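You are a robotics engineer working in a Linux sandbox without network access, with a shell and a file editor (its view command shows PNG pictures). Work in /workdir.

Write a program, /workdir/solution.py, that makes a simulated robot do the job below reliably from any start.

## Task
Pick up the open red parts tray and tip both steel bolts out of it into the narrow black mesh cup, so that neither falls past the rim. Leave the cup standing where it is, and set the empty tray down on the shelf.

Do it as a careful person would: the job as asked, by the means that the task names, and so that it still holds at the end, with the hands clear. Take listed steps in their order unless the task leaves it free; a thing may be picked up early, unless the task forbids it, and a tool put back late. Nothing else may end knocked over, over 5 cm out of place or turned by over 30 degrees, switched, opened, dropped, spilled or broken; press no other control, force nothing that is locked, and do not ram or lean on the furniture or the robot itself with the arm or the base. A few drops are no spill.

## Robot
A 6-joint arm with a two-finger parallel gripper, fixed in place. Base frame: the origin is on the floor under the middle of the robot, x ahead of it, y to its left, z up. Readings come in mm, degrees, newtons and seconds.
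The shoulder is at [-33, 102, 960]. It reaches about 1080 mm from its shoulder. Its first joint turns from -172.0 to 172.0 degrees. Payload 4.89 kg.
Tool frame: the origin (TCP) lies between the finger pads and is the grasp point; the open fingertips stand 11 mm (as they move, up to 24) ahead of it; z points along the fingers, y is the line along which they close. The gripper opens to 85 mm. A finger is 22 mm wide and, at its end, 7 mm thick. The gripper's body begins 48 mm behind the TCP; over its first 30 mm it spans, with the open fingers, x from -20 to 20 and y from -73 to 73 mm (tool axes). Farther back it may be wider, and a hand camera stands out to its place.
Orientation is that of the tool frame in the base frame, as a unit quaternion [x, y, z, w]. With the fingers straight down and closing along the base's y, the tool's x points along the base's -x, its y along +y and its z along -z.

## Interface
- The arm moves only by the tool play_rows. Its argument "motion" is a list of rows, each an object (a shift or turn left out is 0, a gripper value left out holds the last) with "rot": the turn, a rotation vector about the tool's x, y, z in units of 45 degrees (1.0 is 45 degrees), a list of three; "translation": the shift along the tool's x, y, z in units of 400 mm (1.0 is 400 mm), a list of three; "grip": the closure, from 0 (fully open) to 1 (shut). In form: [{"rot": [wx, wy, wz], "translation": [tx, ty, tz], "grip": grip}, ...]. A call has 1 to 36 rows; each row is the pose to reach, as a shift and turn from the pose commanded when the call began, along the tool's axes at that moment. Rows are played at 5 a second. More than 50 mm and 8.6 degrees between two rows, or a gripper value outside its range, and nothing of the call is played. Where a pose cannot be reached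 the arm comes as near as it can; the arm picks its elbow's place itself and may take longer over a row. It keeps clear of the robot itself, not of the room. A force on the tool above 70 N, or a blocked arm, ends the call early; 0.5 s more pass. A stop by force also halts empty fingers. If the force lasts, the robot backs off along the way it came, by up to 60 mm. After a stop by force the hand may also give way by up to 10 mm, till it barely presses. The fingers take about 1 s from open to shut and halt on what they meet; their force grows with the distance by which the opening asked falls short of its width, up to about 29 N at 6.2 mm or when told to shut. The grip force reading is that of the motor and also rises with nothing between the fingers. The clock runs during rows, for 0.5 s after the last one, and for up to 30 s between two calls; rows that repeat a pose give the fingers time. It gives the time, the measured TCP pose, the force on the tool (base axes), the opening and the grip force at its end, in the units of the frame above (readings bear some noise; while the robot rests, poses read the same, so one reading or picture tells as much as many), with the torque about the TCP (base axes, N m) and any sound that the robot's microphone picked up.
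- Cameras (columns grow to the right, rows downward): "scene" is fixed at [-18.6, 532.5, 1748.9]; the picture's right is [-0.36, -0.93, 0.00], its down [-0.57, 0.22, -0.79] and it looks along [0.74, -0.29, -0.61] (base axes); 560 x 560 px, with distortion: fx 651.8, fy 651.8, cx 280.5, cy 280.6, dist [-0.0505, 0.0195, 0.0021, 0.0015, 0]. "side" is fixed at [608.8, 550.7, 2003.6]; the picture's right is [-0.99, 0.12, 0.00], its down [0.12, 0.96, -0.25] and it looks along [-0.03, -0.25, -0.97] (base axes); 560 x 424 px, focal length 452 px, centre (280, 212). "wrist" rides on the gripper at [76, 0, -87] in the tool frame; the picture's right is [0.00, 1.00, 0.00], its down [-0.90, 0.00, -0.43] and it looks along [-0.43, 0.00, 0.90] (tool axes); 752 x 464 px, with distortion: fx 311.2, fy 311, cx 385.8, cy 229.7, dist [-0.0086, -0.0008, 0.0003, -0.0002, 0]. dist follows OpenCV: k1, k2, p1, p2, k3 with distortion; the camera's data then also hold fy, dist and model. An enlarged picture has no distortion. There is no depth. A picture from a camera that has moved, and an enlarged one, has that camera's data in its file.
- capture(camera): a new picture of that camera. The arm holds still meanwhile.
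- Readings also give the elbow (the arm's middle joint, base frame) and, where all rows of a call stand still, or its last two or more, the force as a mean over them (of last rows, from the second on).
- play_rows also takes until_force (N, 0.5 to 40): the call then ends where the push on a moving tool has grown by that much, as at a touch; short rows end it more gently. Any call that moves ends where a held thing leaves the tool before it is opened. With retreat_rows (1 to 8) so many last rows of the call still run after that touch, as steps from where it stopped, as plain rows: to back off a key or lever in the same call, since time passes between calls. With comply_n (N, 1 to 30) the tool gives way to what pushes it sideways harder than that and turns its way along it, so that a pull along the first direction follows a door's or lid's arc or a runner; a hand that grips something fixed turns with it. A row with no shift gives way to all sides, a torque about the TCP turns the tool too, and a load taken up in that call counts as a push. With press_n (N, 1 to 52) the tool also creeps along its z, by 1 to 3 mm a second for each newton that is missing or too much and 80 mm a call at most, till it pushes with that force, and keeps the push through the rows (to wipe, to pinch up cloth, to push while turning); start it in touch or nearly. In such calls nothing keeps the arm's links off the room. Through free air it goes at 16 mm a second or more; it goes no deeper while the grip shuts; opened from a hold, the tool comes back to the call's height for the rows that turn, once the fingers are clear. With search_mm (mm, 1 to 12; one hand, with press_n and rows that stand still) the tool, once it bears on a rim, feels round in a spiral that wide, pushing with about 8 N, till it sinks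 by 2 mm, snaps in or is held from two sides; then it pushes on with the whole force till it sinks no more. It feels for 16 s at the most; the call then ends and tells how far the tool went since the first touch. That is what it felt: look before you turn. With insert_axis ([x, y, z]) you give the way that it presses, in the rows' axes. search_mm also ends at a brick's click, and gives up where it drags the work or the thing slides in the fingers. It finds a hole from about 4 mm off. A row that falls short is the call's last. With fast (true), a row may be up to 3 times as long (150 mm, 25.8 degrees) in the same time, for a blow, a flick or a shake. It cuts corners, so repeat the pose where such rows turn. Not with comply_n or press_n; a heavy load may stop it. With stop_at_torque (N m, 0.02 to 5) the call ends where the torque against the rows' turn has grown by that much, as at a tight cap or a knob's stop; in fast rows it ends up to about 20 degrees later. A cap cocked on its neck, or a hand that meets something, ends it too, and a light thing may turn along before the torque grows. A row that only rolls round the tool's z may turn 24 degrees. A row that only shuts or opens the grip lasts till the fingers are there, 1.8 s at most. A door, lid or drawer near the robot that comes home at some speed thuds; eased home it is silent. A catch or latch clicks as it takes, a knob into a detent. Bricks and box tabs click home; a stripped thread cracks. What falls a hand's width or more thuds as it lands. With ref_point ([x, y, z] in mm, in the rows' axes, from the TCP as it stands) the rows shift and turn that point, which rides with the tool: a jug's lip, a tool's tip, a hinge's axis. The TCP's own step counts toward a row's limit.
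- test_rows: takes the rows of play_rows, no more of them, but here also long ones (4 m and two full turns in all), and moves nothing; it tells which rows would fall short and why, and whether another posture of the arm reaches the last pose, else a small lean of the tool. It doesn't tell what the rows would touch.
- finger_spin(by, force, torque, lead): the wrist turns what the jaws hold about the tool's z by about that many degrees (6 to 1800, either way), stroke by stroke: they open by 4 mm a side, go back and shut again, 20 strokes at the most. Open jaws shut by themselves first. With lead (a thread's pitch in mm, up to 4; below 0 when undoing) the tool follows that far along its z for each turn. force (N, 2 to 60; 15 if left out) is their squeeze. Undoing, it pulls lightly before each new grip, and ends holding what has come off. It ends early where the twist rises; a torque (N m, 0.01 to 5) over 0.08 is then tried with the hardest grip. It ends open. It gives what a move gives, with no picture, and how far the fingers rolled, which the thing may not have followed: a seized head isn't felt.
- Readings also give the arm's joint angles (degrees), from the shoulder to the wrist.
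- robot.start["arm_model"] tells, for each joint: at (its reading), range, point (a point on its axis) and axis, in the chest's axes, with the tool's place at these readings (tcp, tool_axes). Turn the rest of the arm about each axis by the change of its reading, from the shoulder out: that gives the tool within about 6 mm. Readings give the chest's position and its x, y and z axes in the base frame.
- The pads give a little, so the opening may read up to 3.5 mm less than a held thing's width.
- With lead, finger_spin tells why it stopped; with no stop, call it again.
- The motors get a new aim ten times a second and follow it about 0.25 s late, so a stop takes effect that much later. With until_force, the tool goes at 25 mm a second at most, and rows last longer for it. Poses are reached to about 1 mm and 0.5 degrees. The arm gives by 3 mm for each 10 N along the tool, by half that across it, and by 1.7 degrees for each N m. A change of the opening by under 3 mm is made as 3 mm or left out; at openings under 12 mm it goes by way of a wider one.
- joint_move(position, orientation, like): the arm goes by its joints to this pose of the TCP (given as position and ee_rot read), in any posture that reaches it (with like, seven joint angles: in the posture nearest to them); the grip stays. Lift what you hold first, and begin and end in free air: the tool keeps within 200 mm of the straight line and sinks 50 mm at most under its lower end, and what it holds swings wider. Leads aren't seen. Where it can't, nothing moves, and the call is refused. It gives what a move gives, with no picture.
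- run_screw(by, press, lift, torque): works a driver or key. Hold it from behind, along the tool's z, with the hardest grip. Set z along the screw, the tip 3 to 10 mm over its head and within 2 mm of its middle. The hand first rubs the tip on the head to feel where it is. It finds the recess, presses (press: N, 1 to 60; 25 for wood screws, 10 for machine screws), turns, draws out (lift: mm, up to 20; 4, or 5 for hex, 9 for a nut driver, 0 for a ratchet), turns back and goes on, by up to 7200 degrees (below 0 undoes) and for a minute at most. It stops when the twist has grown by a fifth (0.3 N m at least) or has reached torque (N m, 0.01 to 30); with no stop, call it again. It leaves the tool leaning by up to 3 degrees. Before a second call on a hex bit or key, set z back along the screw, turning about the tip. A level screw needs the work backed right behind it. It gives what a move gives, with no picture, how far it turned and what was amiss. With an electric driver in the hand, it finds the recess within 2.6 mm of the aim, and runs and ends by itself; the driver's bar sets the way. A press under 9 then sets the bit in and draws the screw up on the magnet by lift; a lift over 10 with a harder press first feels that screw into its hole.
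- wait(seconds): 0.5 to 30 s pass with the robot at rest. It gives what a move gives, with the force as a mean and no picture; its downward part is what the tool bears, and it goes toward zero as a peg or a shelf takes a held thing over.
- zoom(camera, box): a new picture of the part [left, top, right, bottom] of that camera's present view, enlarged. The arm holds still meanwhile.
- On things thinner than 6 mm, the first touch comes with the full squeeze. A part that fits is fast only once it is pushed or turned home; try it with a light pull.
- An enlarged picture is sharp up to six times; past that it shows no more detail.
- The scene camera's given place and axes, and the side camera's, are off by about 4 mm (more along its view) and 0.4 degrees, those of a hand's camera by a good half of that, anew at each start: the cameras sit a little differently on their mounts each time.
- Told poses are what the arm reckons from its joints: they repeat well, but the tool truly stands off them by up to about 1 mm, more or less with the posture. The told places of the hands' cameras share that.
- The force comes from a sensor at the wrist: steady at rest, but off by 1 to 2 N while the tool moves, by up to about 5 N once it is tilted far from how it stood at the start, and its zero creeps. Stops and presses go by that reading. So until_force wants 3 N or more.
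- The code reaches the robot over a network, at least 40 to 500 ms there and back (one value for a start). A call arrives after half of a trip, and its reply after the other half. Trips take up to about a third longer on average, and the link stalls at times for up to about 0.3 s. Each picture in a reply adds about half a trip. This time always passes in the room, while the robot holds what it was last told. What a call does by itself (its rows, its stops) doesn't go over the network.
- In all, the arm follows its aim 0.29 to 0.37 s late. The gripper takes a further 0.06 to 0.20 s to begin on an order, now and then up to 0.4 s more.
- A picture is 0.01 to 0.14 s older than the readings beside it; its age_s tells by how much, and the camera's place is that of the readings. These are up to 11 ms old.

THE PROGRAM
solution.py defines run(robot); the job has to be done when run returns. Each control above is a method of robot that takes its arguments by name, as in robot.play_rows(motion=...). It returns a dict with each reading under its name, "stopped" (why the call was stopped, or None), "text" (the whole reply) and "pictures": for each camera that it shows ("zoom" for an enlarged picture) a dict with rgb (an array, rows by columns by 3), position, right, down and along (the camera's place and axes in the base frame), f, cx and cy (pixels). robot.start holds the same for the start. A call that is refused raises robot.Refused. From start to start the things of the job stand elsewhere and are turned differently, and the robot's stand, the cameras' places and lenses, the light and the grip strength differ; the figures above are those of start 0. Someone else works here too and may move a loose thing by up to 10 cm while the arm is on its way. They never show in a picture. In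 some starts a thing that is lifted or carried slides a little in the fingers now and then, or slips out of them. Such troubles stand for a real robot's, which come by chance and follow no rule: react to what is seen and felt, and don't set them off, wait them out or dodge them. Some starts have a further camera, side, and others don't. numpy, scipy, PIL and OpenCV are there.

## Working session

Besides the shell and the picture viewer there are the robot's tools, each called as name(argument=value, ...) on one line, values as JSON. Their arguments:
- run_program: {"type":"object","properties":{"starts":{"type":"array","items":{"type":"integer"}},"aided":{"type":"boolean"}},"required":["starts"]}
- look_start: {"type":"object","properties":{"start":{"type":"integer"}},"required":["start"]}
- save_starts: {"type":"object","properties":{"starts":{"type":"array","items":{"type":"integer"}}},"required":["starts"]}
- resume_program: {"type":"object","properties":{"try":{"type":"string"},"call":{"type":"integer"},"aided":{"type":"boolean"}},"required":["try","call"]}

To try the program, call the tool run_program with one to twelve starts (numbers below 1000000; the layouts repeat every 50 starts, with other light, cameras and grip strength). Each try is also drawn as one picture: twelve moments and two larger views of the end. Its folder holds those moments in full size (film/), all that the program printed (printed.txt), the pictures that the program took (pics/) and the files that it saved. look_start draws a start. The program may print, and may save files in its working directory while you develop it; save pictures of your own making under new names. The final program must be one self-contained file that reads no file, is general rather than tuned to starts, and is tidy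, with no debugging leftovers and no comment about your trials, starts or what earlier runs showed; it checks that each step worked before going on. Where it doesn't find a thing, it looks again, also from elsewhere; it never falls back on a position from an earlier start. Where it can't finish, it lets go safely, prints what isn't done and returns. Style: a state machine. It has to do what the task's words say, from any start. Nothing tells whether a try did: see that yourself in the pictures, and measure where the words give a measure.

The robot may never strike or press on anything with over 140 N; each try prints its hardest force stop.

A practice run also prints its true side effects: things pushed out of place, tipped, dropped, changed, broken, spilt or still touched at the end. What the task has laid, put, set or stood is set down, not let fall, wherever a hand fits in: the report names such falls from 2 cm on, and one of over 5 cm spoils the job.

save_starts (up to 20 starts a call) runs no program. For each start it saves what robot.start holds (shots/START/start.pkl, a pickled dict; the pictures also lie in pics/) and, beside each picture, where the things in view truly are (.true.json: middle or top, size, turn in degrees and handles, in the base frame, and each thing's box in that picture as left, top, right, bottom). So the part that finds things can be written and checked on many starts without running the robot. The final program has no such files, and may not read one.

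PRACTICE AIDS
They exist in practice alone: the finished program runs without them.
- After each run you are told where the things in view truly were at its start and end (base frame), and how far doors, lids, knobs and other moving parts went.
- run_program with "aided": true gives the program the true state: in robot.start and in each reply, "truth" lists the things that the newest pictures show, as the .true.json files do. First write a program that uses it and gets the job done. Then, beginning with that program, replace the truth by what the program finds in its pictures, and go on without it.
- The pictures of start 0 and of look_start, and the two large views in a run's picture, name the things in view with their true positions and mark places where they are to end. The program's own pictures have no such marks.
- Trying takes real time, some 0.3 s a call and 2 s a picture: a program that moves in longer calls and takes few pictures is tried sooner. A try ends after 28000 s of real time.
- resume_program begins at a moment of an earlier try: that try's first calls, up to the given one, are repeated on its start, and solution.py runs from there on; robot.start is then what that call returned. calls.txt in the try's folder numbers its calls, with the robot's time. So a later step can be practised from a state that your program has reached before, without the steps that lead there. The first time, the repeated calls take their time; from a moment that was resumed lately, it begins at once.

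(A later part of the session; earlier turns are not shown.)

```bash
cd /workdir; cat dev/p2_plan.py
```

```text
# ---------------------------------------------------------------- planning

GRIP_HEIGHT = 48.0
FIRST_LIFT, HOVER = 25.0, 70.0
WALL_GAP, RIM_GAP = 7.0, 4.5
ENTRY_TILT, CHECK_TILT = 55.0, 75.0
SPILL_TILT = {-1: 80.0, 1: 95.0}
LAST_TILT = {-1: 120.0, 1: 122.0}
RIM = np.concatenate([circle(radius, 72) for radius in (CUP_MOUTH, CUP_RADIUS)])
TRAY_POINTS = np.unique(np.array(
    [(a + b) / 2 for a in TRAY for b in TRAY if (abs(a - b) < 3).sum() >= 2]).round(), axis=0)


@dataclass
class Corner:
    """A corner of the tray: end is the sign of its x, side that of its y."""
    end: int
    side: int

    @property
    def lip(self):
        height = TRAY_HEIGHT if self.side > 0 else TRAY_FRONT_HEIGHT
        return np.array([self.end * TRAY_HALF_LENGTH, self.side * TRAY_HALF_WIDTH, height])

    @property
    def bearing(self):
        """The direction, in the tray's frame, in which the bolts run."""
        slant = 45.0 if self.side > 0 else 50.0
        return self.side * (slant if self.end > 0 else 180 - slant)

    def tipped(self, tilts):
        """The tray's rotations when it pours from this corner along the base's x."""
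        return turn(1, tilts) @ turn(2, -self.bearing)

    def aim(self, tilts):
        """Where the lip belongs: ahead of and to the left of the middle of the cup."""
        if self.side > 0:
            return np.interp(tilts, [90, 130], [-6, -10]), 0 * tilts
        return np.interp(tilts, [90, 130], [-6, -12]), 0 * tilts


@dataclass
class Grasp:
    """The tool's pose in the tray's frame, and the corners that it leaves free to pour from."""
    tool: np.ndarray
    corners: list


@dataclass
class Plan:
    cost: float
    grasp: Grasp
    corner: Corner
    bearing: float
    carry: np.ndarray


def wall_grasps():
    """Pinches on the three high walls, with the hand leaning in the wall's plane."""
    back, side = TRAY_HALF_WIDTH - TRAY_WALL / 2, TRAY_HALF_LENGTH - TRAY_WALL / 2
    grasps = []
    for camera, lean in itertools.product((0, 180), (-50, -40, -30, -15, 0, 15, 30, 40, 50)):
        pitch = turn(1, 180 + lean) @ turn(2, camera)
        grasps.append(Grasp(frame(pitch, [0, back, GRIP_HEIGHT]), [Corner(-1, -1), Corner(1, -1)]))
        for end in (-1, 1):
            spot = [end * side, 12 - max(0, lean) / 5 + min(0, lean) / 10, GRIP_HEIGHT]
            grasps.append(Grasp(frame(turn(2, 90) @ pitch, spot), [Corner(-end, -1), Corner(-end, 1)]))
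    return grasps


def shortfall(value, least, ample):
    """0 where a margin is ample, 1 where it is the least that will do, steep beyond."""
    part = np.maximum(ample - value, 0) / (ample - least)
    return part ** 2 + 100 * (part > 1)


class Planner:
    """Rates and chooses paths. A cost of 100 or more means that a path can't be used."""

    def __init__(self, arm, room, cup):
        self.arm, self.room, self.cup = arm, room, cup

    def tool_cost(self, tool):
        """The cost of tool paths, whose poses run along the last axis before the matrices."""
        room = self.room
        joints, reach, links = self.arm.solve(tool)
        balls = np.concatenate([place(tool, HAND[:, :3]), links], -2)
        radii = np.r_[HAND[:, 3], np.full(links.shape[-2], LINK_RADIUS)]
        gap = np.minimum.reduce([room.to_wall(balls), room.to_surface(balls),
                                 room.to_clutter(balls), to_cup(balls, self.cup)]) - radii
        small = radii < 20
        own = norm(balls[..., :len(HAND) - 2, None, :] - links[..., None, 3:, :])
        own = (own - HAND[:-2, 3:] - LINK_RADIUS).min((-1, -2))
        spare = np.minimum(joints - self.arm.limits[:, 0], self.arm.limits[:, 1] - joints).min(-1)
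        cost = (shortfall(gap[..., small].min(-1), 3, 20) + shortfall(gap[..., ~small].min(-1), 6, 45)
                + shortfall(own, 5, 30) + shortfall(spare, 3, 15) + shortfall(reach, 6, 35)
                + shortfall(90 - abs(joints[..., 4] - 90), 14, 35))
        jump = abs(np.diff(joints, axis=-2)).max((-1, -2), initial=0) > 70
        return cost.max(-1) + 100 * jump

    def descent_cost(self, tool):
        return self.tool_cost(shifted(tool[..., None, :, :], np.linspace(0, HOVER, 3)[:, None] * UP))

    def route(self, start, end):
        """The best path for the empty hand: up, across by its joints, and down."""
        paths, lengths = [], []
        for height, back in itertools.product((130, 200, 270, 340), (0, 70, 150)):
            ends = np.array([start, end])
            rise = np.maximum(self.room.level + height - ends[:, 2, 3], 0)
            by = rise[:, None] * UP - back * self.room.inward
            joints = self.arm.solve(shifted(ends, by))[0]
            parts = np.linspace(0, 1, 6)[:-1, None]
            paths.append(np.concatenate([shifted(start, parts * by[0]),
                                         self.arm.pose(np.linspace(*joints, 30)),
                                         shifted(end, parts[::-1] * by[1])]))
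            lengths.append(norm(by).sum() / 1000)
        paths = np.array(paths)
        costs = self.tool_cost(paths[:, :, None])
        costs = np.maximum(costs - np.maximum(costs[:, :1], costs[:, -1:]), 0).max(-1) + costs.mean(-1)
        return paths[(costs + lengths).argmin()]

    def vantage(self, eye, target, camera, flipped=False):
        """A safe tool pose from which the wrist camera, near the eye, sees a target beside the fingers."""
        toward = (self.arm.base - eye) * [1, 1, 0]
        eyes = eye + np.arange(0, 400, 25)[:, None] * toward / norm(toward)
        rays = (target - eyes) / norm(target - eyes)[:, None]
        x = np.cross(self.room.along if flipped else -self.room.along, rays)
        x /= norm(x)[:, None]
        rolls = np.array([0, -20, 20, -40, 40])[:, None]
        rotations = np.stack([x, np.cross(rays, x), rays], -1) @ turn(2, rolls) @ turn(1, 11)
        poses = frame(rotations, eyes - rotations @ camera)
        costs = self.tool_cost(poses[:, :, None]) + norm(eyes - eye) / 250 + abs(rolls) / 100
        return poses[np.unravel_index(costs.argmin(), costs.shape)]

    def resting_place(self, grip, wish):
        """The free place on the shelf for the level tray that is nearest to the one wished for."""
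        room = self.room
        steps = np.array(list(itertools.product(np.arange(-300, 301, 15), np.arange(-150, 151, 15), [0])))
        trays = shifted(wish, steps @ room.axes)
        inside = trays[:, :3, 3] @ room.inward - room.front
        cost = (self.descent_cost(trays @ grip) + shortfall(self.tray_gap(trays), 0, 15)
                + shortfall(inside, 25, 60) + norm(steps) / 10)
        untouched = to_cup(place(wish, TRAY_POINTS), self.cup).min() > 6
        return wish if untouched and self.descent_cost(wish @ grip) < 200 else trays[cost.argmin()]

    def tray_gap(self, tray, mind_cup=True):
        points = place(tray, TRAY_POINTS)
        gap = np.minimum(self.room.to_wall(points), self.room.to_clutter(points))
        return (np.minimum(gap, to_cup(points, self.cup)) if mind_cup else gap).min(-1)

    def stand_off(self, tray, grip, gap):
        """How far trays have to move off the wall to clear it and to stay within reach."""
        room, tool = self.room, tray @ grip
        push = np.maximum.reduce([
            gap - room.to_wall(place(tray, TRAY)).min(-1), np.zeros(tray.shape[:-2]),
            (HAND[:, 3] + 20 - room.to_wall(place(tool, HAND[:, :3]))).max(-1)])
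        for _ in range(3):
            _, reach, links = self.arm.solve(shifted(tool, -push[..., None] * room.inward))
            push += np.maximum.reduce([1.2 * (22 - reach), 0 * push,
                                       LINK_RADIUS + 25 - room.to_wall(links).min(-1)])
        return push

    def pour(self, grip, corner, bearings, tilts):
        """Tray poses (bearing by tilt) for a pour, and how far each is kept from its aim."""
        swing = turn(2, np.asarray(bearings, float)[:, None])
        rotation = swing @ corner.tipped(tilts)
        ahead, left = corner.aim(tilts)
        lip = self.cup + CUP_HEIGHT * UP + ahead[:, None] * swing[..., 0] + left[:, None] * swing[..., 1]
        tray = frame(rotation, lip - rotation @ corner.lip)
        push = self.stand_off(tray, grip, WALL_GAP)
        tray = shifted(tray, -push[..., None] * self.room.inward)
        dip = self.cup[2] + CUP_HEIGHT - place(tray, TRAY)[..., 2].min(-1)
        lift = np.maximum(self.rim_lift(tray), dip + np.interp(tilts, [CHECK_TILT, 90], [9, -25]))
        return shifted(tray, lift[..., None] * UP), push

    def rim_lift(self, tray):
        """How far trays have to rise to stay clear of the cup's rim."""
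        normals = TRAY_FACES[:, :3] @ np.swapaxes(tray[..., :3, :3], -1, -2)
        rim = self.cup + CUP_HEIGHT * UP + RIM - tray[..., None, :3, 3]
        outside = rim @ np.swapaxes(normals, -1, -2) + TRAY_FACES[:, 3] - RIM_GAP
        slope = np.where(abs(normals[..., 2]) < 1e-6, 1e-6, normals[..., 2])[..., None, :]
        leaves = np.where(slope < 0, outside / slope, np.inf).min(-1)
        enters = np.where(slope > 0, outside / slope, -np.inf).max(-1)
        return np.where(enters <= leaves, leaves, -np.inf).max(-1)

    def pour_cost(self, grip, corner, bearings):
        tilts = np.r_[ENTRY_TILT, 68, np.linspace(SPILL_TILT[corner.side], LAST_TILT[corner.side], 5)]
        trays, push = self.pour(grip, corner, bearings, tilts)
        astray = np.maximum(push[:, 2] - 16, push[:, 3:].max(-1))
        cost = (self.tool_cost(trays @ grip) + 4 * shortfall(-astray, -16, 0)
                + shortfall(self.tray_gap(trays, mind_cup=False).min(-1), 3, 6))
        return cost, trays[:, 0]

    def carry(self, grip, start, end, corner, bearing, tilt):
        """The best path from a level tray pose to one tipped toward a bearing, and its cost."""
        room, parts, middle = self.room, np.linspace(0, 1, 15), TRAY_HEIGHT / 2 * UP
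        first, last = place(start, middle[None])[0], place(end, middle[None])[0]
        toward = np.sign((last - first) @ room.along) * room.along
        outset = heading(start) + corner.bearing
        short = wrap(bearing - outset)
        crossings, lengths = [], []
        for forward, aside, haste, spin in itertools.product(
                (0, 40, 90), (0, 60), (0.4, 1, 2.5), (short, short - np.copysign(360, short))):
            via = first - forward * room.inward + aside * toward
            progress = np.minimum(parts * haste, 1) if haste > 1 else parts ** (1 / haste)
            rotation = turn(2, outset + spin * parts) @ corner.tipped(tilt * progress)
            crossings.append(frame(rotation, via + parts[:, None] * (last - via) - rotation @ middle))
            lengths.append(abs(spin) / 400 + (forward + aside) / 600)
        cross = np.array(crossings)[:, :-1]
        lowest = place(cross, TRAY)[..., 2].min(-1, keepdims=True)
        cross = shifted(cross, (self.cup[2] + CUP_HEIGHT + 16 - lowest) * UP)
        cross = shifted(cross, -self.stand_off(cross, grip, 15)[..., None] * room.inward)
        rise = shifted(start, np.arange(4)[:, None] / 4 * (cross[:, :1, :3, 3] - start[:3, 3]))
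        paths = np.concatenate([rise, cross, np.tile(end, (len(cross), 1, 1, 1))], 1)
        gap = self.tray_gap(paths[:, :-1])
        overhang = (room.front - place(paths, middle[None])[..., 0, :] @ room.inward).max(-1)
        cost = (self.tool_cost(paths @ grip) + lengths + shortfall(-overhang, -100, 40)
                + shortfall(gap[:, :4].min(-1) - np.minimum(gap[:, 0], 8), -2, 0)
                + shortfall(gap[:, 4:].min(-1), 6, 14))
        return cost.min(), paths[cost.argmin()]

    def plan(self, grasps, tray, held=False):
        """The cheapest grasp, carry and pour for a tray that rests, or is held, at this pose."""
        start = tray if held else shifted(tray, FIRST_LIFT * UP)
        bearings, options = np.arange(0, 360, 10.0), []
        for grasp in grasps:
            first = 0 if held else self.descent_cost(tray @ grasp.tool)
            for corner in grasp.corners if first < 100 else []:
                costs, ends = self.pour_cost(grasp.tool, corner, bearings)
                options += [(first + cost, grasp, corner, bearing, end)
                            for cost, bearing, end in zip(costs, bearings, ends) if cost < 100]
        best = None
        for cost, grasp, corner, bearing, end in sorted(options, key=lambda option: option[0])[:150]:
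            if best and cost >= best.cost:
                break
            extra, path = self.carry(grasp.tool, start, end, corner, bearing, ENTRY_TILT)
            if extra < 100 and (not best or cost + extra < best.cost):
                best = Plan(cost + extra, grasp, corner, bearing, path)
        return best
```

```bash
cd /workdir; cat dev/p3_see.py dev/p4_room.py
```

```text
# ---------------------------------------------------------------- seeing

CUP = np.concatenate([circle(CUP_RADIUS, 32) + z * UP for z in (0.5, CUP_HEIGHT - 0.5)])
MOUNT_ERROR = {"wrist": np.array([2.5, 2.5, 4, 0.25, 0.25, 0.25]),
               "scene": np.array([4, 4, 8, 0.4, 0.4, 0.4]),
               "side": np.array([4, 4, 8, 0.4, 0.4, 0.4])}


class View:
    """A picture, with maps of where it is red, dark and not hidden, and its camera.

    mounts holds, for each camera, the estimate of how far it sits off its told pose.
    """

    def __init__(self, camera, picture, mounts):
        self.camera, self.mounts = camera, mounts
        self.told = frame(np.array([picture[k] for k in ("right", "down", "along")]).T,
                          picture["position"])
        self.focal = np.array([picture["f"], picture.get("fy", picture["f"])])
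        self.centre = np.array([picture["cx"], picture["cy"]])
        self.lens = np.array(picture.get("dist", np.zeros(5)), float)
        self.rgb = cv2.GaussianBlur(picture["rgb"].astype(np.float32), (0, 0), 0.7) + 4
        red, green = self.rgb[..., 0], self.rgb[..., 1]
        self.red = np.clip(((red - green) / (red + green) - 0.17) / 0.2, 0, 1)
        self.dark = np.clip(np.log(np.percentile(red, 85) / red) / 1.3, 0, 1) * (1 - self.red)
        self.clear = np.ones_like(red)

    def pose(self, mount=None):
        return self.told @ nudge(self.mounts[self.camera] if mount is None else mount)

    def project(self, points, mount=None):
        pose = self.pose(mount)
        local = (points - pose[:3, 3]) @ pose[:3, :3]
        x, y = np.moveaxis(np.clip(local[..., :2] / np.maximum(local[..., 2:], 1), -4, 4), -1, 0)
        k1, k2, p1, p2, k3 = self.lens
        r2 = np.minimum(x * x + y * y, 2.5)
        gain = 1 + r2 * (k1 + r2 * (k2 + r2 * k3))
        bent = np.stack([x * gain + 2 * p1 * x * y + p2 * (r2 + 2 * x * x),
                         y * gain + 2 * p2 * x * y + p1 * (r2 + 2 * y * y)], -1)
        return bent * self.focal + self.centre

    def on_plane(self, pixels, height):
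        """Where the rays through these pixels meet a level plane."""
        flat = np.float64((pixels - self.centre) / self.focal).reshape(-1, 1, 2)
        flat = cv2.undistortPoints(flat, np.eye(3), self.lens)[:, 0]
        pose = self.pose()
        rays = np.c_[flat, np.ones(len(flat))] @ pose[:3, :3].T
        return pose[:3, 3] + rays * (height - pose[2, 3]) / np.minimum(rays[:, 2:], -0.05)

    def scale(self, points):
        """Pixels per mm at these points."""
        return self.focal[0] / np.maximum((points - self.told[:3, 3]) @ self.told[:3, 2], 30)

    def outline(self, corners, grow):
        """A map of what a convex thing covers, grown by so many pixels."""
        covered = np.zeros_like(self.clear)
        hull = cv2.convexHull(self.project(corners).round().astype(np.int32))
        return cv2.polylines(cv2.fillConvexPoly(covered, hull, 1), [hull], True, 1, 2 * grow + 1)

    def hide(self, corners, grow):
        """Mark what lies behind a convex thing as not seen."""
        self.clear *= 1 - self.outline(corners, grow)


def sample(image, pixels):
    return ndimage.map_coordinates(image, [pixels[..., 1], pixels[..., 0]], order=1)


def outline_contrast(view, image, things, margin):
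    """How much higher a map is just inside than just outside the outlines of convex things.

    Also gives the part of each outline that is in sight.
    """
    pixels = view.project(things)
    extreme = (pixels @ circle(1, 20)[:, :2].T).argmax(-2)
    hull = np.take_along_axis(pixels, extreme[..., None], -2)
    edge = np.roll(hull, -1, -2) - hull
    length = norm(edge)[..., None]
    out = edge[..., ::-1] * [1, -1] / np.maximum(length, 1e-6)
    out = (out * margin * view.scale(things.mean(-2))[..., None, None])[..., None, :]
    points = hull[..., None, :] + np.array([[0.25], [0.75]]) * edge[..., None, :]
    weight = length * sample(view.clear, points + out)
    contrast = sample(image, points - out) - sample(image, points + out)
    seen = weight.sum((-1, -2))
    return (contrast * weight).sum((-1, -2)) / (seen + 1e-6), seen / (2 * length.sum((-1, -2)) + 1e-6)


def tray_score(view, trays):
    """How well trays at these poses explain a picture. Bright lettering speaks against one."""
    contrast, seen = outline_contrast(view, view.red, place(trays, TRAY), 5)
    grid = np.array(list(itertools.product(np.linspace(-40, 40, 9), np.linspace(-22, 22, 5), [42])))
    pale = np.clip(1 - view.red - 2.5 * view.dark, 0, 1) * view.clear
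    lettering = sample(pale, view.project(place(trays, grid))).mean(-1)
    return (contrast - 2.5 * lettering) * np.minimum(seen / 0.7, 1)


def cup_score(view, cups):
    """How well cups at these places explain a picture: dark foot, dark rim, bright round them."""
    def darkness(points):
        pixels = view.project(cups[..., None, :] + points)
        weight = sample(view.clear, pixels)
        return (sample(view.dark, pixels) * weight).sum(-1) / (weight.sum(-1) + 1e-6)

    low, high = 4 * UP, (CUP_HEIGHT - 3) * UP
    foot = darkness(np.r_[circle(33, 16), circle(15, 6)] + low) - darkness(circle(48, 24) + low)
    rim = darkness(circle(38, 24) + high) - darkness(circle(47, 24) + high)
    outline, seen = outline_contrast(view, view.dark, cups[..., None, :] + CUP[::2] * [1.04, 1.04, 1], 4)
    return (foot + rim + outline) / 2 * np.minimum(seen / 0.7, 1)


def blobs(view, image, height, radii, spacing, count):
    """Grid points of a level plane where a map is high within one radius and low at a wider one."""
    pixels = np.argwhere((image > 0.6) & (view.clear > 0))[:, ::-1]
    if not len(pixels):
        return np.zeros((0, 3))
    points = view.on_plane(pixels, height)
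    points = points[(norm(points[:, :2]) < 1300) & (abs(points[:, 2] - height) < 1)]
    cells = np.unique((points[:, :2] / spacing).round() @ [1, 1j]) * spacing
    points = np.stack([cells.real, cells.imag, np.full(len(cells), height)], -1)
    inner, outer = (sample(image, view.project(points[:, None] + circle(radius, 10))).mean(-1)
                    for radius in radii)
    return points[np.argsort(outer - inner)[:count]]


def guess_cup(views, levels):
    """The likeliest place of the cup, sought in the last picture and rated in all, and its score."""
    cups = np.concatenate([blobs(views[-1], views[-1].dark, level + 4, (28, 55), 4, 600) - 4 * UP
                           for level in levels])
    if not len(cups):
        return None, 0.0
    scores = np.mean([cup_score(view, cups) for view in views], 0)
    return cups[scores.argmax()], scores.max()


def guess_tray(views, level):
    """The likeliest pose of the tray, sought in the last picture and rated in all, and its score."""
    places = blobs(views[-1], views[-1].red, level + 30, (30, 85), 6, 300) - 30 * UP
    if not len(places):
        return None, 0.0
    trays = frame(turn(2, np.arange(0, 360, 10.0))[:, None], places).reshape(-1, 4, 4)
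    trays = trays[np.argsort(-tray_score(views[-1], trays))[:1000]]
    scores = np.mean([tray_score(view, trays) for view in views], 0)
    return trays[scores.argmax()], scores.max()


@dataclass
class Edges:
    """Points of a thing's outline, each a blend of two corners, and where a picture has them."""
    ends: np.ndarray
    blend: np.ndarray
    pixels: np.ndarray
    normals: np.ndarray
    in_sight: int

    def errors(self, view, corners, mount=None):
        points = corners[self.ends[:, 0]] * (1 - self.blend) + corners[self.ends[:, 1]] * self.blend
        return ((view.project(points, mount) - self.pixels) * self.normals).sum(-1)


def find_edges(view, image, corners, reach):
    """Seek the outline of a convex thing within so many mm of where it is expected."""
    pixels, scale = view.project(corners), view.scale(corners.mean(0))
    hull = cv2.convexHull(np.float32(pixels), returnPoints=False)[:, 0]
    ends = np.stack([hull, np.roll(hull, -1)], 1)
    walked = np.r_[0, np.cumsum(norm(pixels[ends[:, 1]] - pixels[ends[:, 0]]))] / scale
    side, blend = np.divmod(np.interp(np.arange(0, walked[-1], 3), walked, np.arange(len(walked))), 1)
    ends, blend = ends[side.astype(int)], blend[:, None]
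    base = view.project(corners[ends[:, 0]] * (1 - blend) + corners[ends[:, 1]] * blend)
    along = pixels[ends[:, 1]] - pixels[ends[:, 0]]
    normals = along[:, ::-1] * [1, -1] / np.maximum(norm(along), 1e-6)[:, None]
    half, width = int(2 * reach * scale) + 2, int(np.clip(3 * scale, 4, 10))
    offsets = np.arange(-half - width, half + width + 1) / 2
    line = base[:, None] + offsets[:, None] * normals[:, None]
    clear = ndimage.minimum_filter1d(sample(view.clear, line), 2 * width + 1)[:, width:-width] > 0.99
    kernel = np.r_[np.ones(width), 0, -np.ones(width)] / width
    contrast = ndimage.correlate1d(sample(image, line), kernel)[:, width:-width] * clear
    best = (contrast * (1 - 0.3 * (offsets[width:-width] * 2 / half) ** 2)).argmax(-1)
    colours = np.stack([sample(view.rgb[..., k], line) for k in range(3)], -1)
    window = best[:, None] + np.arange(2 * width + 1)
    steepness = np.take_along_axis(norm(np.gradient(colours, axis=1)), window, 1) ** 3 + 1e-6
    found = (steepness * offsets[window]).sum(-1) / steepness.sum(-1)
    good = (contrast.max(-1) > 0.2) & clear[:, half]
    return Edges(ends[good], blend[good], (base + found[:, None] * normals)[good], normals[good],
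                 clear[:, half].sum())


def fit_outlines(views, model, start, spread, reaches, calibrate=False):
    """Fit the values of a model, which gives the corners of the "red" and the "dark" thing.

    Gives the values and, for each thing and view, how many points of its outline agree with
    the picture and how many are in sight. To calibrate is to fit the cameras' mounts as well.
    """
    mounts, count = views[0].mounts, len(start)
    cameras = sorted({view.camera for view in views}) if calibrate else []
    prior = np.concatenate([start] + [np.zeros(6) for _ in cameras])
    spread = np.concatenate([spread] + [MOUNT_ERROR[camera] for camera in cameras])
    values = np.concatenate([start] + [mounts[camera] for camera in cameras])

    def errors(values, edges):
        things, tried = model(values[:count]), dict(zip(cameras, values[count:].reshape(-1, 6)))
        return {look: [found.errors(view, things[look], tried.get(view.camera))
                       for view, found in zip(views, edges[look])] for look in things}

    def residuals(values, edges, noise):
        misses = np.concatenate(sum(errors(values, edges).values(), [])) / noise
        return np.r_[np.sign(misses) * np.sqrt(np.log1p(misses ** 2)), (values - prior) / spread]

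    for reach in reaches:
        things = model(values[:count])
        edges = {look: [find_edges(view, getattr(view, look), corners, reach) for view in views]
                 for look, corners in things.items()}
        values = least_squares(residuals, values, x_scale=spread, max_nfev=25,
                               args=(edges, max(1, reach / 3))).x
        mounts.update(zip(cameras, values[count:].reshape(-1, 6)))
    return values[:count], {
        look: np.array([[(abs(miss) < 1 + view.scale(things[look].mean(0))).sum(), found.in_sight]
                        for view, miss, found in zip(views, misses, edges[look])])
        for look, misses in errors(values, edges).items()}


def shelf_lines(views, things, angle):
    """A score, and the places of the shelf's front edge and the wall, if they face this way.

    The edge shows as a step up in brightness, the wall as a dark crease where the hue changes.
    """
    inward, sideways, _ = turn(2, angle).T
    depths = things @ inward
    places = np.arange(depths.min() - 330, depths.max() + 330, 2)
    middle = things.mean(0) - depths.mean() * inward
    points = middle + places[:, None, None] * inward + np.arange(-400, 401, 16)[:, None] * sideways
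    edge = crease = 0
    for view in views:
        pixels = view.project(points)
        light, blue = (np.log(sample(view.rgb[..., k], pixels) + 1) for k in (0, 2))
        bare = sample(view.clear * (view.red + view.dark < 0.8), pixels) > 0.99

        def typical(values, usable):
            ordered = np.sort(np.where(usable, values, np.inf), 1)
            count = usable.sum(1)
            return np.where(count >= 16, ordered[np.arange(len(count)), count * 2 // 5], 0)

        def across(values, by):
            return np.roll(values, -by, 0) - np.roll(values, by, 0)

        edge += typical(across(light, 2), np.roll(bare, -2, 0))
        dip = np.minimum(np.roll(light, 8, 0), np.roll(light, -8, 0)) - light
        crease += typical(dip + abs(across(light - blue, 2)), np.roll(bare, 8, 0) & np.roll(bare, -8, 0))
    edge[(places > depths.min() - 5) | (places < places[8])] = 0
    crease[(places < depths.max() + 32) | (places > places[-9])] = 0
    peaks = (edge == ndimage.maximum_filter1d(edge, 7)) & (edge >= min(0.06 * len(views), edge.max()))
    score = np.sqrt(np.minimum(edge.max(), 0.2 * len(views)) * crease.max()) / len(views)
    return score, angle, places[peaks][-1], places[crease.argmax()]


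def find_shelf(views, things):
    """The shelf on which these things stand, without its clutter, or None."""
    middle = things.mean(0)
    facing = np.degrees(np.arctan2(middle[1], middle[0]))
    angle = max(shelf_lines(views[:1], things, facing + k) for k in np.arange(-80, 80, 1.5))[1]
    score, angle, front, wall = max(shelf_lines(views, things, angle + k) for k in np.arange(-3, 3.1, 0.3))
    return Room(middle[2], turn(2, angle)[:, 0], front, wall, middle) if score > 0.04 else None


def find_clutter(views, room, known):
    """The cells that look taken in every picture that shows them, apart from the known things."""
    cells = room.cells()
    taken, free = np.zeros(room.shape), np.zeros(room.shape, bool)
    for view in views:
        _, green, blue = np.moveaxis(view.rgb, -1, 0)
        hue = (green - blue) / (green + blue)
        vivid = hue > np.percentile(hue[view.clear > 0], 80) + 0.15
        solid = np.uint8((view.red > 0.4) | (view.dark > 0.65) | vivid)
        solid = cv2.morphologyEx(solid, cv2.MORPH_CLOSE, np.ones((7, 7)))
        pixels = view.project(cells)
        seen, looks_solid = sample(view.clear, pixels) > 0.99, sample(np.float32(solid), pixels) > 0.5
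        for corners in known:
            covers = sample(view.outline(corners, 2), pixels) > 0.5
            seen &= ~covers | (view.scale(cells) > view.scale(corners.mean(0)))
            looks_solid &= ~covers
        taken += seen & looks_solid
        free |= seen & ~looks_solid
    clutter = (taken >= 3) & ~free & (cells @ room.inward > room.front - 10)
    labels, _ = ndimage.label(clutter, np.ones((3, 3, 3)))
    return clutter & (np.bincount(labels.ravel())[labels] >= 25)


def box_round(view, corners):
    """The box for an enlarged picture of a thing."""
    pixels, size = view.project(corners), view.red.shape[::-1]
    return [int(value) for value in np.clip([pixels.min(0) - 8, pixels.max(0) + 8], 0, size).ravel()]


def steel_in_tray(view, tray):
    """The area in mm2 over the tray's floor that is not red."""
    grid = np.array(list(itertools.product(np.arange(-50, 51), np.arange(-36, 37), [10])))
    return (sample(view.red, view.project(place(tray, grid))) < 0.5).sum()
```

```bash
cd /workdir; cat dev/p5_job.py; cat dev/probe.py
```

```text
# ---------------------------------------------------------------- the hand

AJAR, SHUT = 0.74, 1.0


def gripper_parts(width):
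    """Convex parts, in the tool's frame, that cover the gripper as its own camera sees it."""
    pad = width / 2
    parts = (([-11, 11], [(pad, 22), (pad + 7, 22), (pad, -18), (pad + 11, -18)]),
             ([-13, 13], [(pad + 3, -8), (pad + 14, -8), (pad + 3, -62), (pad + 20, -62)]),
             ([-14, 14], [(pad + 8, -20), (pad + 27, -20), (62, -62), (20, -62)]),
             ([-19, 19], [(0, -54), (52, -54), (0, -70), (52, -70)]))
    return [np.array([(x, side * y, z) for x in depths for y, z in outline])
            for side in (-1, 1) for depths, outline in parts]


class Hand:
    """The robot's controls and its newest readings."""

    def __init__(self, robot):
        self.robot = robot
        self.mounts = {camera: np.zeros(6) for camera in MOUNT_ERROR}
        self.fixed_cameras = [name for name in ("scene", "side") if name in robot.start["pictures"]]
        self.note(robot.start)
        eye = np.array(robot.start["pictures"]["wrist"]["position"])
        self.camera = (eye - self.pose[:3, 3]) @ self.pose[:3, :3]

    def note(self, reply):
        self.pose = frame(Rotation.from_quat(reply["ee_rot"]).as_matrix(), reply["position"])
        self.width, self.stopped = reply["width"], reply.get("stopped")

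    @property
    def pinches_wall(self):
        return 1.2 < self.width < 5.5

    def move(self, poses, step=20, angle=6, grip=None, **options):
        """Go through these tool poses, so many mm and degrees a row. Tells whether it arrived."""
        path = subdivide([self.pose, *poses], step, angle)
        for first in range(0, len(path), 34):
            part = path[first:first + 34]
            changes = [difference(self.pose, pose) for pose in part + 2 * part[-1:]]
            rows = [{"translation": list(change[:3] / 400), "rot": list(change[3:] / 45)}
                    | ({} if grip is None else {"grip": grip}) for change in changes]
            self.note(self.robot.play_rows(motion=rows, **options))
            if self.stopped or norm(difference(self.pose, part[-1])) > 8:
                return False
        return True

    def set_grip(self, grip):
        self.note(self.robot.play_rows(motion=[{"grip": grip}] * 3))

    def wait(self, seconds):
        self.note(self.robot.wait(seconds=seconds))

    def look(self, camera="wrist", close_on=None):
        """A new picture, enlarged on these points of an earlier one if such are given."""
        if close_on is None:
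            picture = self.robot.capture(camera=camera)["pictures"][camera]
        else:
            picture = self.robot.zoom(camera=camera, box=close_on)["pictures"]["zoom"]
        view = View(camera, picture, self.mounts)
        for part in gripper_parts(self.width) if camera == "wrist" else ():
            view.hide(place(self.pose, part), 5)
        return view


# ---------------------------------------------------------------- the job

def standing(values):
    """The pose of a tray that stands at x, y and z with a heading."""
    return frame(turn(2, values[3]), values[:3])


def agrees(counts, part=0.6):
    """Whether enough of an outline is in sight, and whether that lies where it is expected."""
    return (counts[..., 1] >= 20) & (counts[..., 0] >= part * counts[..., 1])


class State(Enum):
    FIND, OVERVIEW, SURVEY, PLAN, APPROACH, GRASP, LIFT, CARRY, AIM, POUR = range(10)
    RETRACE, SET_DOWN, RELEASE, INSPECT, GIVE_UP, DONE = range(10, 16)


class Job:
    """A state machine. Each state is the method of its name, and gives the next state."""

    MOST_VISITS = 7

    def __init__(self, robot):
        self.hand, self.arm = Hand(robot), Arm(robot.start)
        self.outset = self.hand.pose
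        self.visits = Counter()
        self.focus = self.room = self.cup = self.tray = None
        self.views = self.chosen = self.grip = self.way_back = None
        self.holding = False
        self.pours = 0
        self.trouble = "the job was not begun"

    def run(self):
        state = State.FIND
        while state is not State.DONE:
            self.visits[state] += 1
            if self.visits[state] > self.MOST_VISITS and state not in (State.SET_DOWN, State.RELEASE):
                state = State.GIVE_UP
            state = getattr(self, state.name.lower())()

    def fail(self, trouble, state):
        print(f"{trouble}; next: {state.name.lower()}")
        self.trouble = trouble
        return state

    # ------------------------------------------------------------ helpers

    @property
    def planner(self):
        return Planner(self.arm, self.room, self.cup)

    def travel(self, pose):
        return self.hand.move(self.planner.route(self.hand.pose, pose), 40, 8, grip=AJAR)

    def look_from(self, eye, target, flipped=False):
        self.travel(self.planner.vantage(eye, target, self.hand.camera, flipped))
        return self.hand.look()

    def move_tray(self, trays, step=20, angle=6):
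        """Take the held tray through these poses. Tells whether it arrived, still held."""
        return self.hand.move(trays @ self.grip, step, angle) and self.hand.pinches_wall

    @property
    def held_tray(self):
        return self.hand.pose @ np.linalg.inv(self.grip)

    def fit_both(self, views, tray, reaches, calibrate):
        """Fit the tray, the cup and the shelf's height. Gives how well the outlines agree."""
        values, counts = fit_outlines(
            views, lambda values: {"red": place(standing(values), TRAY), "dark": CUP + values[[4, 5, 2]]},
            np.r_[tray[:3, 3], heading(tray), self.cup[:2]], np.full(6, 30.0), reaches, calibrate)
        self.tray, self.cup = standing(values), values[[4, 5, 2]]
        return counts

    def locate(self, views, levels):
        """Find the tray and the cup. Tells whether most pictures, and the last, bear it out."""
        cup, cup_found = guess_cup(views, levels)
        tray, tray_found = guess_tray(views, cup[2]) if cup_found > 0.3 else (None, 0)
        if tray_found < 0.3:
            return False
        fits = []
        for flip in (0, 180):
            self.cup = cup
            counts = self.fit_both(views, tray @ frame(turn(2, flip), [0, 0, 0]), (12, 6, 3), False)
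            fits.append((counts["red"][:, 0].sum(), self.tray, self.cup))
        _, tray, self.cup = max(fits, key=lambda fit: fit[0])
        counts = self.fit_both(views, tray, (6, 3, 3), len(views) > 1)
        verdicts = [agrees(count, 0.6 if len(views) > 1 else 0.4) for count in counts.values()]
        return all(verdict[-1] and verdict.mean() > 0.6 for verdict in verdicts)

    def refit_tray(self, view):
        """Correct the standing tray's pose from a picture. Tells whether it is still about there."""
        start = np.r_[self.tray[:3, 3], heading(self.tray)]
        values, counts = fit_outlines([view], lambda values: {"red": place(standing(values), TRAY)},
                                      start, np.array([2, 2, 0.3, 2]), (8, 4, 3))
        if agrees(counts["red"][0]):
            self.tray = standing(values)
        return agrees(counts["red"][0])

    def refit_cup(self, view):
        """Correct the cup's place from a picture. Tells whether it is still about there."""
        cup, counts = fit_outlines([view], lambda cup: {"dark": CUP + cup},
                                   self.cup, np.array([4, 4, 0.3]), (12, 6, 3))
        if agrees(counts["dark"][0]):
            self.cup = cup
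        return agrees(counts["dark"][0])

    def refit_grip(self, view):
        """Find how the tray now sits in the fingers. Tells whether the hold is still sound."""
        tool, held = self.hand.pose, np.linalg.inv(self.grip)
        slide, counts = fit_outlines([view], lambda slide: {"red": place(tool @ nudge(slide) @ held, TRAY)},
                                     np.zeros(6), np.array([8, 1, 8, 1, 10, 1.0]), (20, 10, 5, 3, 2))
        if not agrees(counts["red"][0]):
            return False
        self.grip = np.linalg.inv(nudge(slide) @ held)
        view.hide(place(self.held_tray, TRAY), 4)
        drift = difference(self.chosen.grasp.tool, self.grip)
        return self.grip[2, 3] < GRIP_HEIGHT + 11 and norm(drift[3:]) < 15

    def follow_cup(self, view):
        """Look for the cup with any camera that shows it. Tells whether it has been moved."""
        for camera in ["wrist"] + self.hand.fixed_cameras:
            cup, score = guess_cup([view if camera == "wrist" else self.hand.look(camera)], [self.cup[2]])
            if score > 0.55 and norm(cup - self.cup) < 160:
                moved = norm(cup - self.cup) > (12 if camera == "wrist" else 28)
                self.cup = cup if moved else self.cup
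                return moved
        return False

    def pour_path(self, first, last, step=2.5):
        tilts = np.linspace(first, last, int(abs(last - first) / step) + 1)
        return self.planner.pour(self.grip, self.chosen.corner, [self.chosen.bearing], tilts)[0][0]

    # ------------------------------------------------------------ states

    def find(self):
        """Spot the cup roughly: with the fixed cameras, then with the hand turned about the base."""
        turns = (0, 30, -30, 60, -60, 15, -15)[self.visits[State.FIND] - 1]
        if self.visits[State.FIND] > 1:
            pose = frame(turn(2, turns), [0, 0, 0]) @ self.outset
            pose[:3, :3] = turn(2, np.degrees(np.arctan2(pose[1, 3], pose[0, 3]))) @ turn(1, 150)
            joints = self.arm.solve(np.array([self.hand.pose, pose]))[0]
            if not (self.travel(pose) if self.room else
                    self.hand.move(self.arm.pose(np.linspace(*joints, 20)), 40, 8, grip=AJAR)):
                return self.fail("the arm could not go to look around", State.GIVE_UP)
        cameras = self.hand.fixed_cameras
        for camera in cameras if self.visits[State.FIND] == 1 else ["wrist"] + cameras:
            view = self.hand.look(camera)
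            cup, score = guess_cup([view], np.arange(500, self.outset[2, 3] - 100, 35))
            if score > 0.55:
                tray, score = guess_tray([view], cup[2])
                near = score > 0.6 and norm(tray[:3, 3] - cup) < 600
                self.cup, self.focus = cup, (cup + tray[:3, 3]) / 2 if near else cup
                return State.OVERVIEW
        return self.fail("the cup is not in sight", State.FIND)

    def overview(self):
        """From well back, find the tray, the cup and the lie of the shelf."""
        outward = self.focus * [1, 1, 0] / norm(self.focus[:2])
        depth = self.focus @ outward
        self.room = Room(self.focus[2], outward, depth - 130, depth + 40, self.focus)
        view = self.look_from(self.focus - 260 * outward + 470 * UP, self.focus)
        if not self.locate([view], self.focus[2] + np.arange(-120, 121, 10)):
            return self.fail("the tray and the cup are not both in sight", State.FIND)
        room = find_shelf([view], np.array([self.tray[:3, 3], self.cup]))
        if not room:
            return self.fail("the shelf's edges are not in sight", State.FIND)
        self.room = room
        return State.SURVEY

    def survey(self):
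        """Measure the things, the shelf and its clutter from several sides."""
        room = self.room
        low, high = np.sort(np.array([self.tray[:3, 3], self.cup]) @ room.along)
        middle, depth = (low + high) / 2, (room.front + room.wall) / 2
        views = []
        for at, back, height, toward, flipped in (
                (high + 170, 230, 430, middle + 30, False), (middle, 430, 380, middle, False),
                (low - 250, 250, 430, low, False), (low - 170, 30, 470, low - 50, True),
                (high, 30, 450, middle + 30, True), (middle - 40, 110, 450, middle - 20, True)):
            views.append(self.look_from([at, depth - back, room.level + height] @ room.axes,
                                        [toward, depth, room.level + 30] @ room.axes, flipped))
        if not self.locate(views, room.level + np.arange(-32, 33, 8)):
            again = State.SURVEY if self.visits[State.SURVEY] % 2 else State.FIND
            return self.fail("the pictures do not agree on the tray and the cup", again)
        room = find_shelf(views[::-1], np.array([self.tray[:3, 3], self.cup]))
        if not room:
            return self.fail("the shelf's edges are not in sight", State.FIND)
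        room.fill(find_clutter(views, room, [place(self.tray, TRAY), CUP + self.cup]))
        self.room, self.views = room, views
        return State.INSPECT if self.pours else State.PLAN

    def plan(self):
        self.chosen = self.planner.plan(wall_grasps(), self.tray)
        if not self.chosen:
            return self.fail("no safe way to pour was found", State.SURVEY)
        self.grip = self.chosen.grasp.tool
        return State.APPROACH

    def approach(self):
        """Come down over the tray's wall, making sure that the things have not been moved."""
        if not self.travel(shifted(self.tray @ self.grip, (HOVER + 50) * UP)):
            return self.fail("the way to the tray was blocked", State.SURVEY)
        for height in (HOVER - 20, 0, None):
            view = self.hand.look()
            if not self.refit_tray(view) or (height and self.follow_cup(view)):
                return self.fail("the tray or the cup has been moved", State.RELEASE)
            self.views.append(view)
            if height is not None and not self.hand.move(
                    [shifted(self.tray @ self.grip, height * UP)], 10, until_force=6):
                return self.fail("the hand met something over the tray", State.RELEASE)
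        if not self.pours:
            self.fit_both(self.views, self.tray, (5, 3, 2), True)
        return State.GRASP

    def grasp(self):
        self.hand.set_grip(SHUT)
        if not self.hand.pinches_wall:
            return self.fail("the fingers did not close on the tray's wall", State.RELEASE)
        self.holding = True
        return State.LIFT

    def lift(self):
        """Raise the tray a little and see that it has come along."""
        self.way_back = []
        if not (self.move_tray(shifted(self.tray, FIRST_LIFT * UP)[None], 8)
                and self.refit_grip(self.hand.look())):
            return self.fail("the tray slipped as it was lifted", State.SET_DOWN)
        return State.CARRY

    def carry(self):
        """Take the tray over the cup, tipping it far enough to gather the bolts in a corner."""
        path = np.concatenate([self.chosen.carry, self.pour_path(ENTRY_TILT, CHECK_TILT, 5)])
        for part in np.split(path, [5, len(self.chosen.carry)]):
            arrived = self.move_tray(part)
            self.way_back += [tray for tray in part[:norm((part - self.held_tray)[:, :3, 3]).argmin() + 1]]
            if not arrived:
                return self.fail("the tray slipped or met something on the way", State.RETRACE)
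        return State.AIM

    def aim(self):
        """With the tray still clear of the rim, see how it is held and where the cup stands."""
        view = self.hand.look()
        if not self.refit_grip(view):
            return self.fail("the tray has slid in the fingers", State.RETRACE)
        if not self.refit_cup(view) and self.follow_cup(view):
            return self.fail("the cup has been moved", State.RETRACE)
        if self.planner.pour_cost(self.grip, self.chosen.corner, [self.chosen.bearing])[0][0] >= 200:
            return self.fail("the pour is no longer safe", State.RETRACE)
        return State.POUR

    def pour(self):
        """Tip on slowly with the lip in the cup's mouth, then tip back."""
        last = LAST_TILT[self.chosen.corner.side] + 6 * min(self.pours, 2)
        self.pours += 1
        if self.move_tray(self.pour_path(CHECK_TILT, last), 6, 2.6):
            self.hand.wait(1.0)
            self.move_tray(self.pour_path(last, CHECK_TILT, 7), 15, 8)
        return State.RETRACE

    def retrace(self):
        """Carry the tray back the way it came, or aside from there if the cup has taken its place."""
        home, self.tray = self.tray, self.planner.resting_place(self.grip, self.tray)
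        path = self.way_back[::-1]
        if self.tray is not home and len(path) > 4:
            heights = np.array([[path[-5][2, 3] - self.tray[2, 3]], [FIRST_LIFT]])
            path[-4:] = shifted(self.tray, heights * UP)
        if self.hand.pinches_wall and not self.move_tray(np.array(path), 25, 7):
            return self.fail("the tray slipped or met something on the way back", State.SET_DOWN)
        return State.SET_DOWN

    def set_down(self):
        """Lower the tray until the shelf takes it."""
        if self.hand.pinches_wall:
            self.refit_grip(self.hand.look())
            self.hand.move([shifted(self.tray @ self.grip, height * UP) for height in (14, -7)],
                           3, 3, until_force=4)
        return State.RELEASE

    def release(self):
        """Open the fingers and take the hand up out of the tray."""
        set_down = self.holding and self.hand.pinches_wall
        self.hand.set_grip(AJAR)
        self.holding = False
        rise = max(self.room.level + GRIP_HEIGHT + HOVER - self.hand.pose[2, 3], 10)
        self.hand.move([shifted(self.hand.pose, rise * UP)], 12)
        return State.INSPECT if set_down and self.pours else State.SURVEY

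    def inspect(self):
        """See from above that the tray stands empty and that the cup still stands."""
        back = 40 * self.room.inward
        view = self.look_from(self.cup - back + 400 * UP, self.cup + 30 * UP, True)
        if not self.refit_cup(view):
            return self.fail("the cup is not where it stood", State.SURVEY)
        self.hand.look(close_on=box_round(view, CUP + self.cup))
        view = self.look_from(self.tray[:3, 3] - back + 400 * UP, self.tray[:3, 3], True)
        if not self.refit_tray(view):
            return self.fail("the tray does not stand where it was set down", State.SURVEY)
        view = self.hand.look(close_on=box_round(view, place(self.tray, TRAY)))
        if steel_in_tray(view, self.tray) > 120:
            return self.fail("a bolt is still in the tray", State.PLAN)
        print("Done: the tray stands empty on the shelf and the cup is in its place.")
        return State.DONE

    def give_up(self):
        if self.holding:
            self.retrace()
            self.set_down()
            self.release()
        left = "the result is not confirmed" if self.pours else "the bolts have not been poured"
        print(f"Not finished: {self.trouble}; {left}.")
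        return State.DONE


def run(robot):
    Job(robot).run()


import pickle
LAST=[None]; _fit=fit_outlines; _gc=guess_cup
def fit_outlines(*a):
    out=_fit(*a); LAST[0]=[c[0].tolist() for c in out[1].values()]; return out
def guess_cup(*a):
    out=_gc(*a); LAST[0]=(a[0][0].camera,round(float(out[1]),2)); return out
class Probe:
    def __init__(s,robot):
        s.robot=robot; s.start=robot.start; s.Refused=robot.Refused; s.shots=[('start','all',robot.start)]; s.rd=robot.start; s.tag=''; s.truth={}; s.lines=[]; s.note(robot.start)
    def note(s,r):
        if 'position' in r: s.rd=r
        for t in r.get('truth',[]):
            if t['name'] in('pen pot','red parts tray') or 'bolt' in t['name']: s.truth[t['name']]=t
        if r.get('heard'): s.lines.append(f"heard {r['heard']} in {s.tag} {s.rd['t']}")
        if r.get('stopped'): s.lines.append(f"stopped in {s.tag} {s.rd['t']} {r['stopped'][:70]}")
        return r
    def play_rows(s,**k): return s.note(s.robot.play_rows(**k))
    def wait(s,**k): return s.note(s.robot.wait(**k))
    def capture(s,camera): r=s.note(s.robot.capture(camera=camera)); s.shots.append((s.tag,camera,{**s.rd,**r})); return r
    def zoom(s,camera,box): r=s.note(s.robot.zoom(camera=camera,box=box)); s.shots.append((s.tag,'zoom',{**s.rd,**r})); return r
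def run(robot):
    np.set_printoptions(suppress=True,precision=1,linewidth=200)
    p=Probe(robot); job=Job(p)
    def wrapstate(name):
        f=getattr(job,name)
        def g():
            p.tag=name; out=f(); l=f"{name} t={p.rd['t']} w={p.rd['width']} ff={p.rd['finger_force']}"
            if job.cup is not None: l+=f" cup {job.cup}"
            if job.tray is not None: l+=f" tray {job.tray[:3,3]} {heading(job.tray):.1f}"
            if name=='survey' and job.room: l+=f" room {np.degrees(np.arctan2(*job.room.inward[1::-1])):.1f} {job.room.front:.0f} {job.room.wall:.0f} mount {job.hand.mounts['wrist']}"
            if name=='plan' and job.chosen: c=job.chosen; q=f"plan {c.cost:.1f} {c.corner.end} {c.corner.side} b{c.bearing:.0f} at{c.grasp.tool[:2,3]} z{c.grasp.tool[:3,2]} cam{c.grasp.tool[2,0]:.1f}"; l+=' '+q; print(q)
            if name in('lift','aim','set_down'): l+=f" drift {difference(job.chosen.grasp.tool,job.grip)}"
            if p.truth and job.tray is not None:
                T=job.held_tray if job.holding else job.tray; t=p.truth['red parts tray']
                l+=f" | ERR tray {place(T,np.array([[0,0,26.2]]))[0]-t['centre']} cup {job.cup+49*UP-p.truth['pen pot']['centre']}"
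            p.lines.append(l); return out
        setattr(job,name,g)
    for name in ('refit_tray','refit_cup','refit_grip','follow_cup'):
        def w(f,name):
            def g(v):
                out=f(v); p.lines.append(f'   {name} {out} {LAST[0]}'); return out
            return g
        setattr(job,name,w(getattr(job,name),name))
    for st in State:
        if st is not State.DONE: wrapstate(st.name.lower())
    try: job.run()
    finally:
        open('log.txt','w').write('\n'.join(p.lines)+'\n'); pickle.dump(p.shots,open('shots.pkl','wb'))
```

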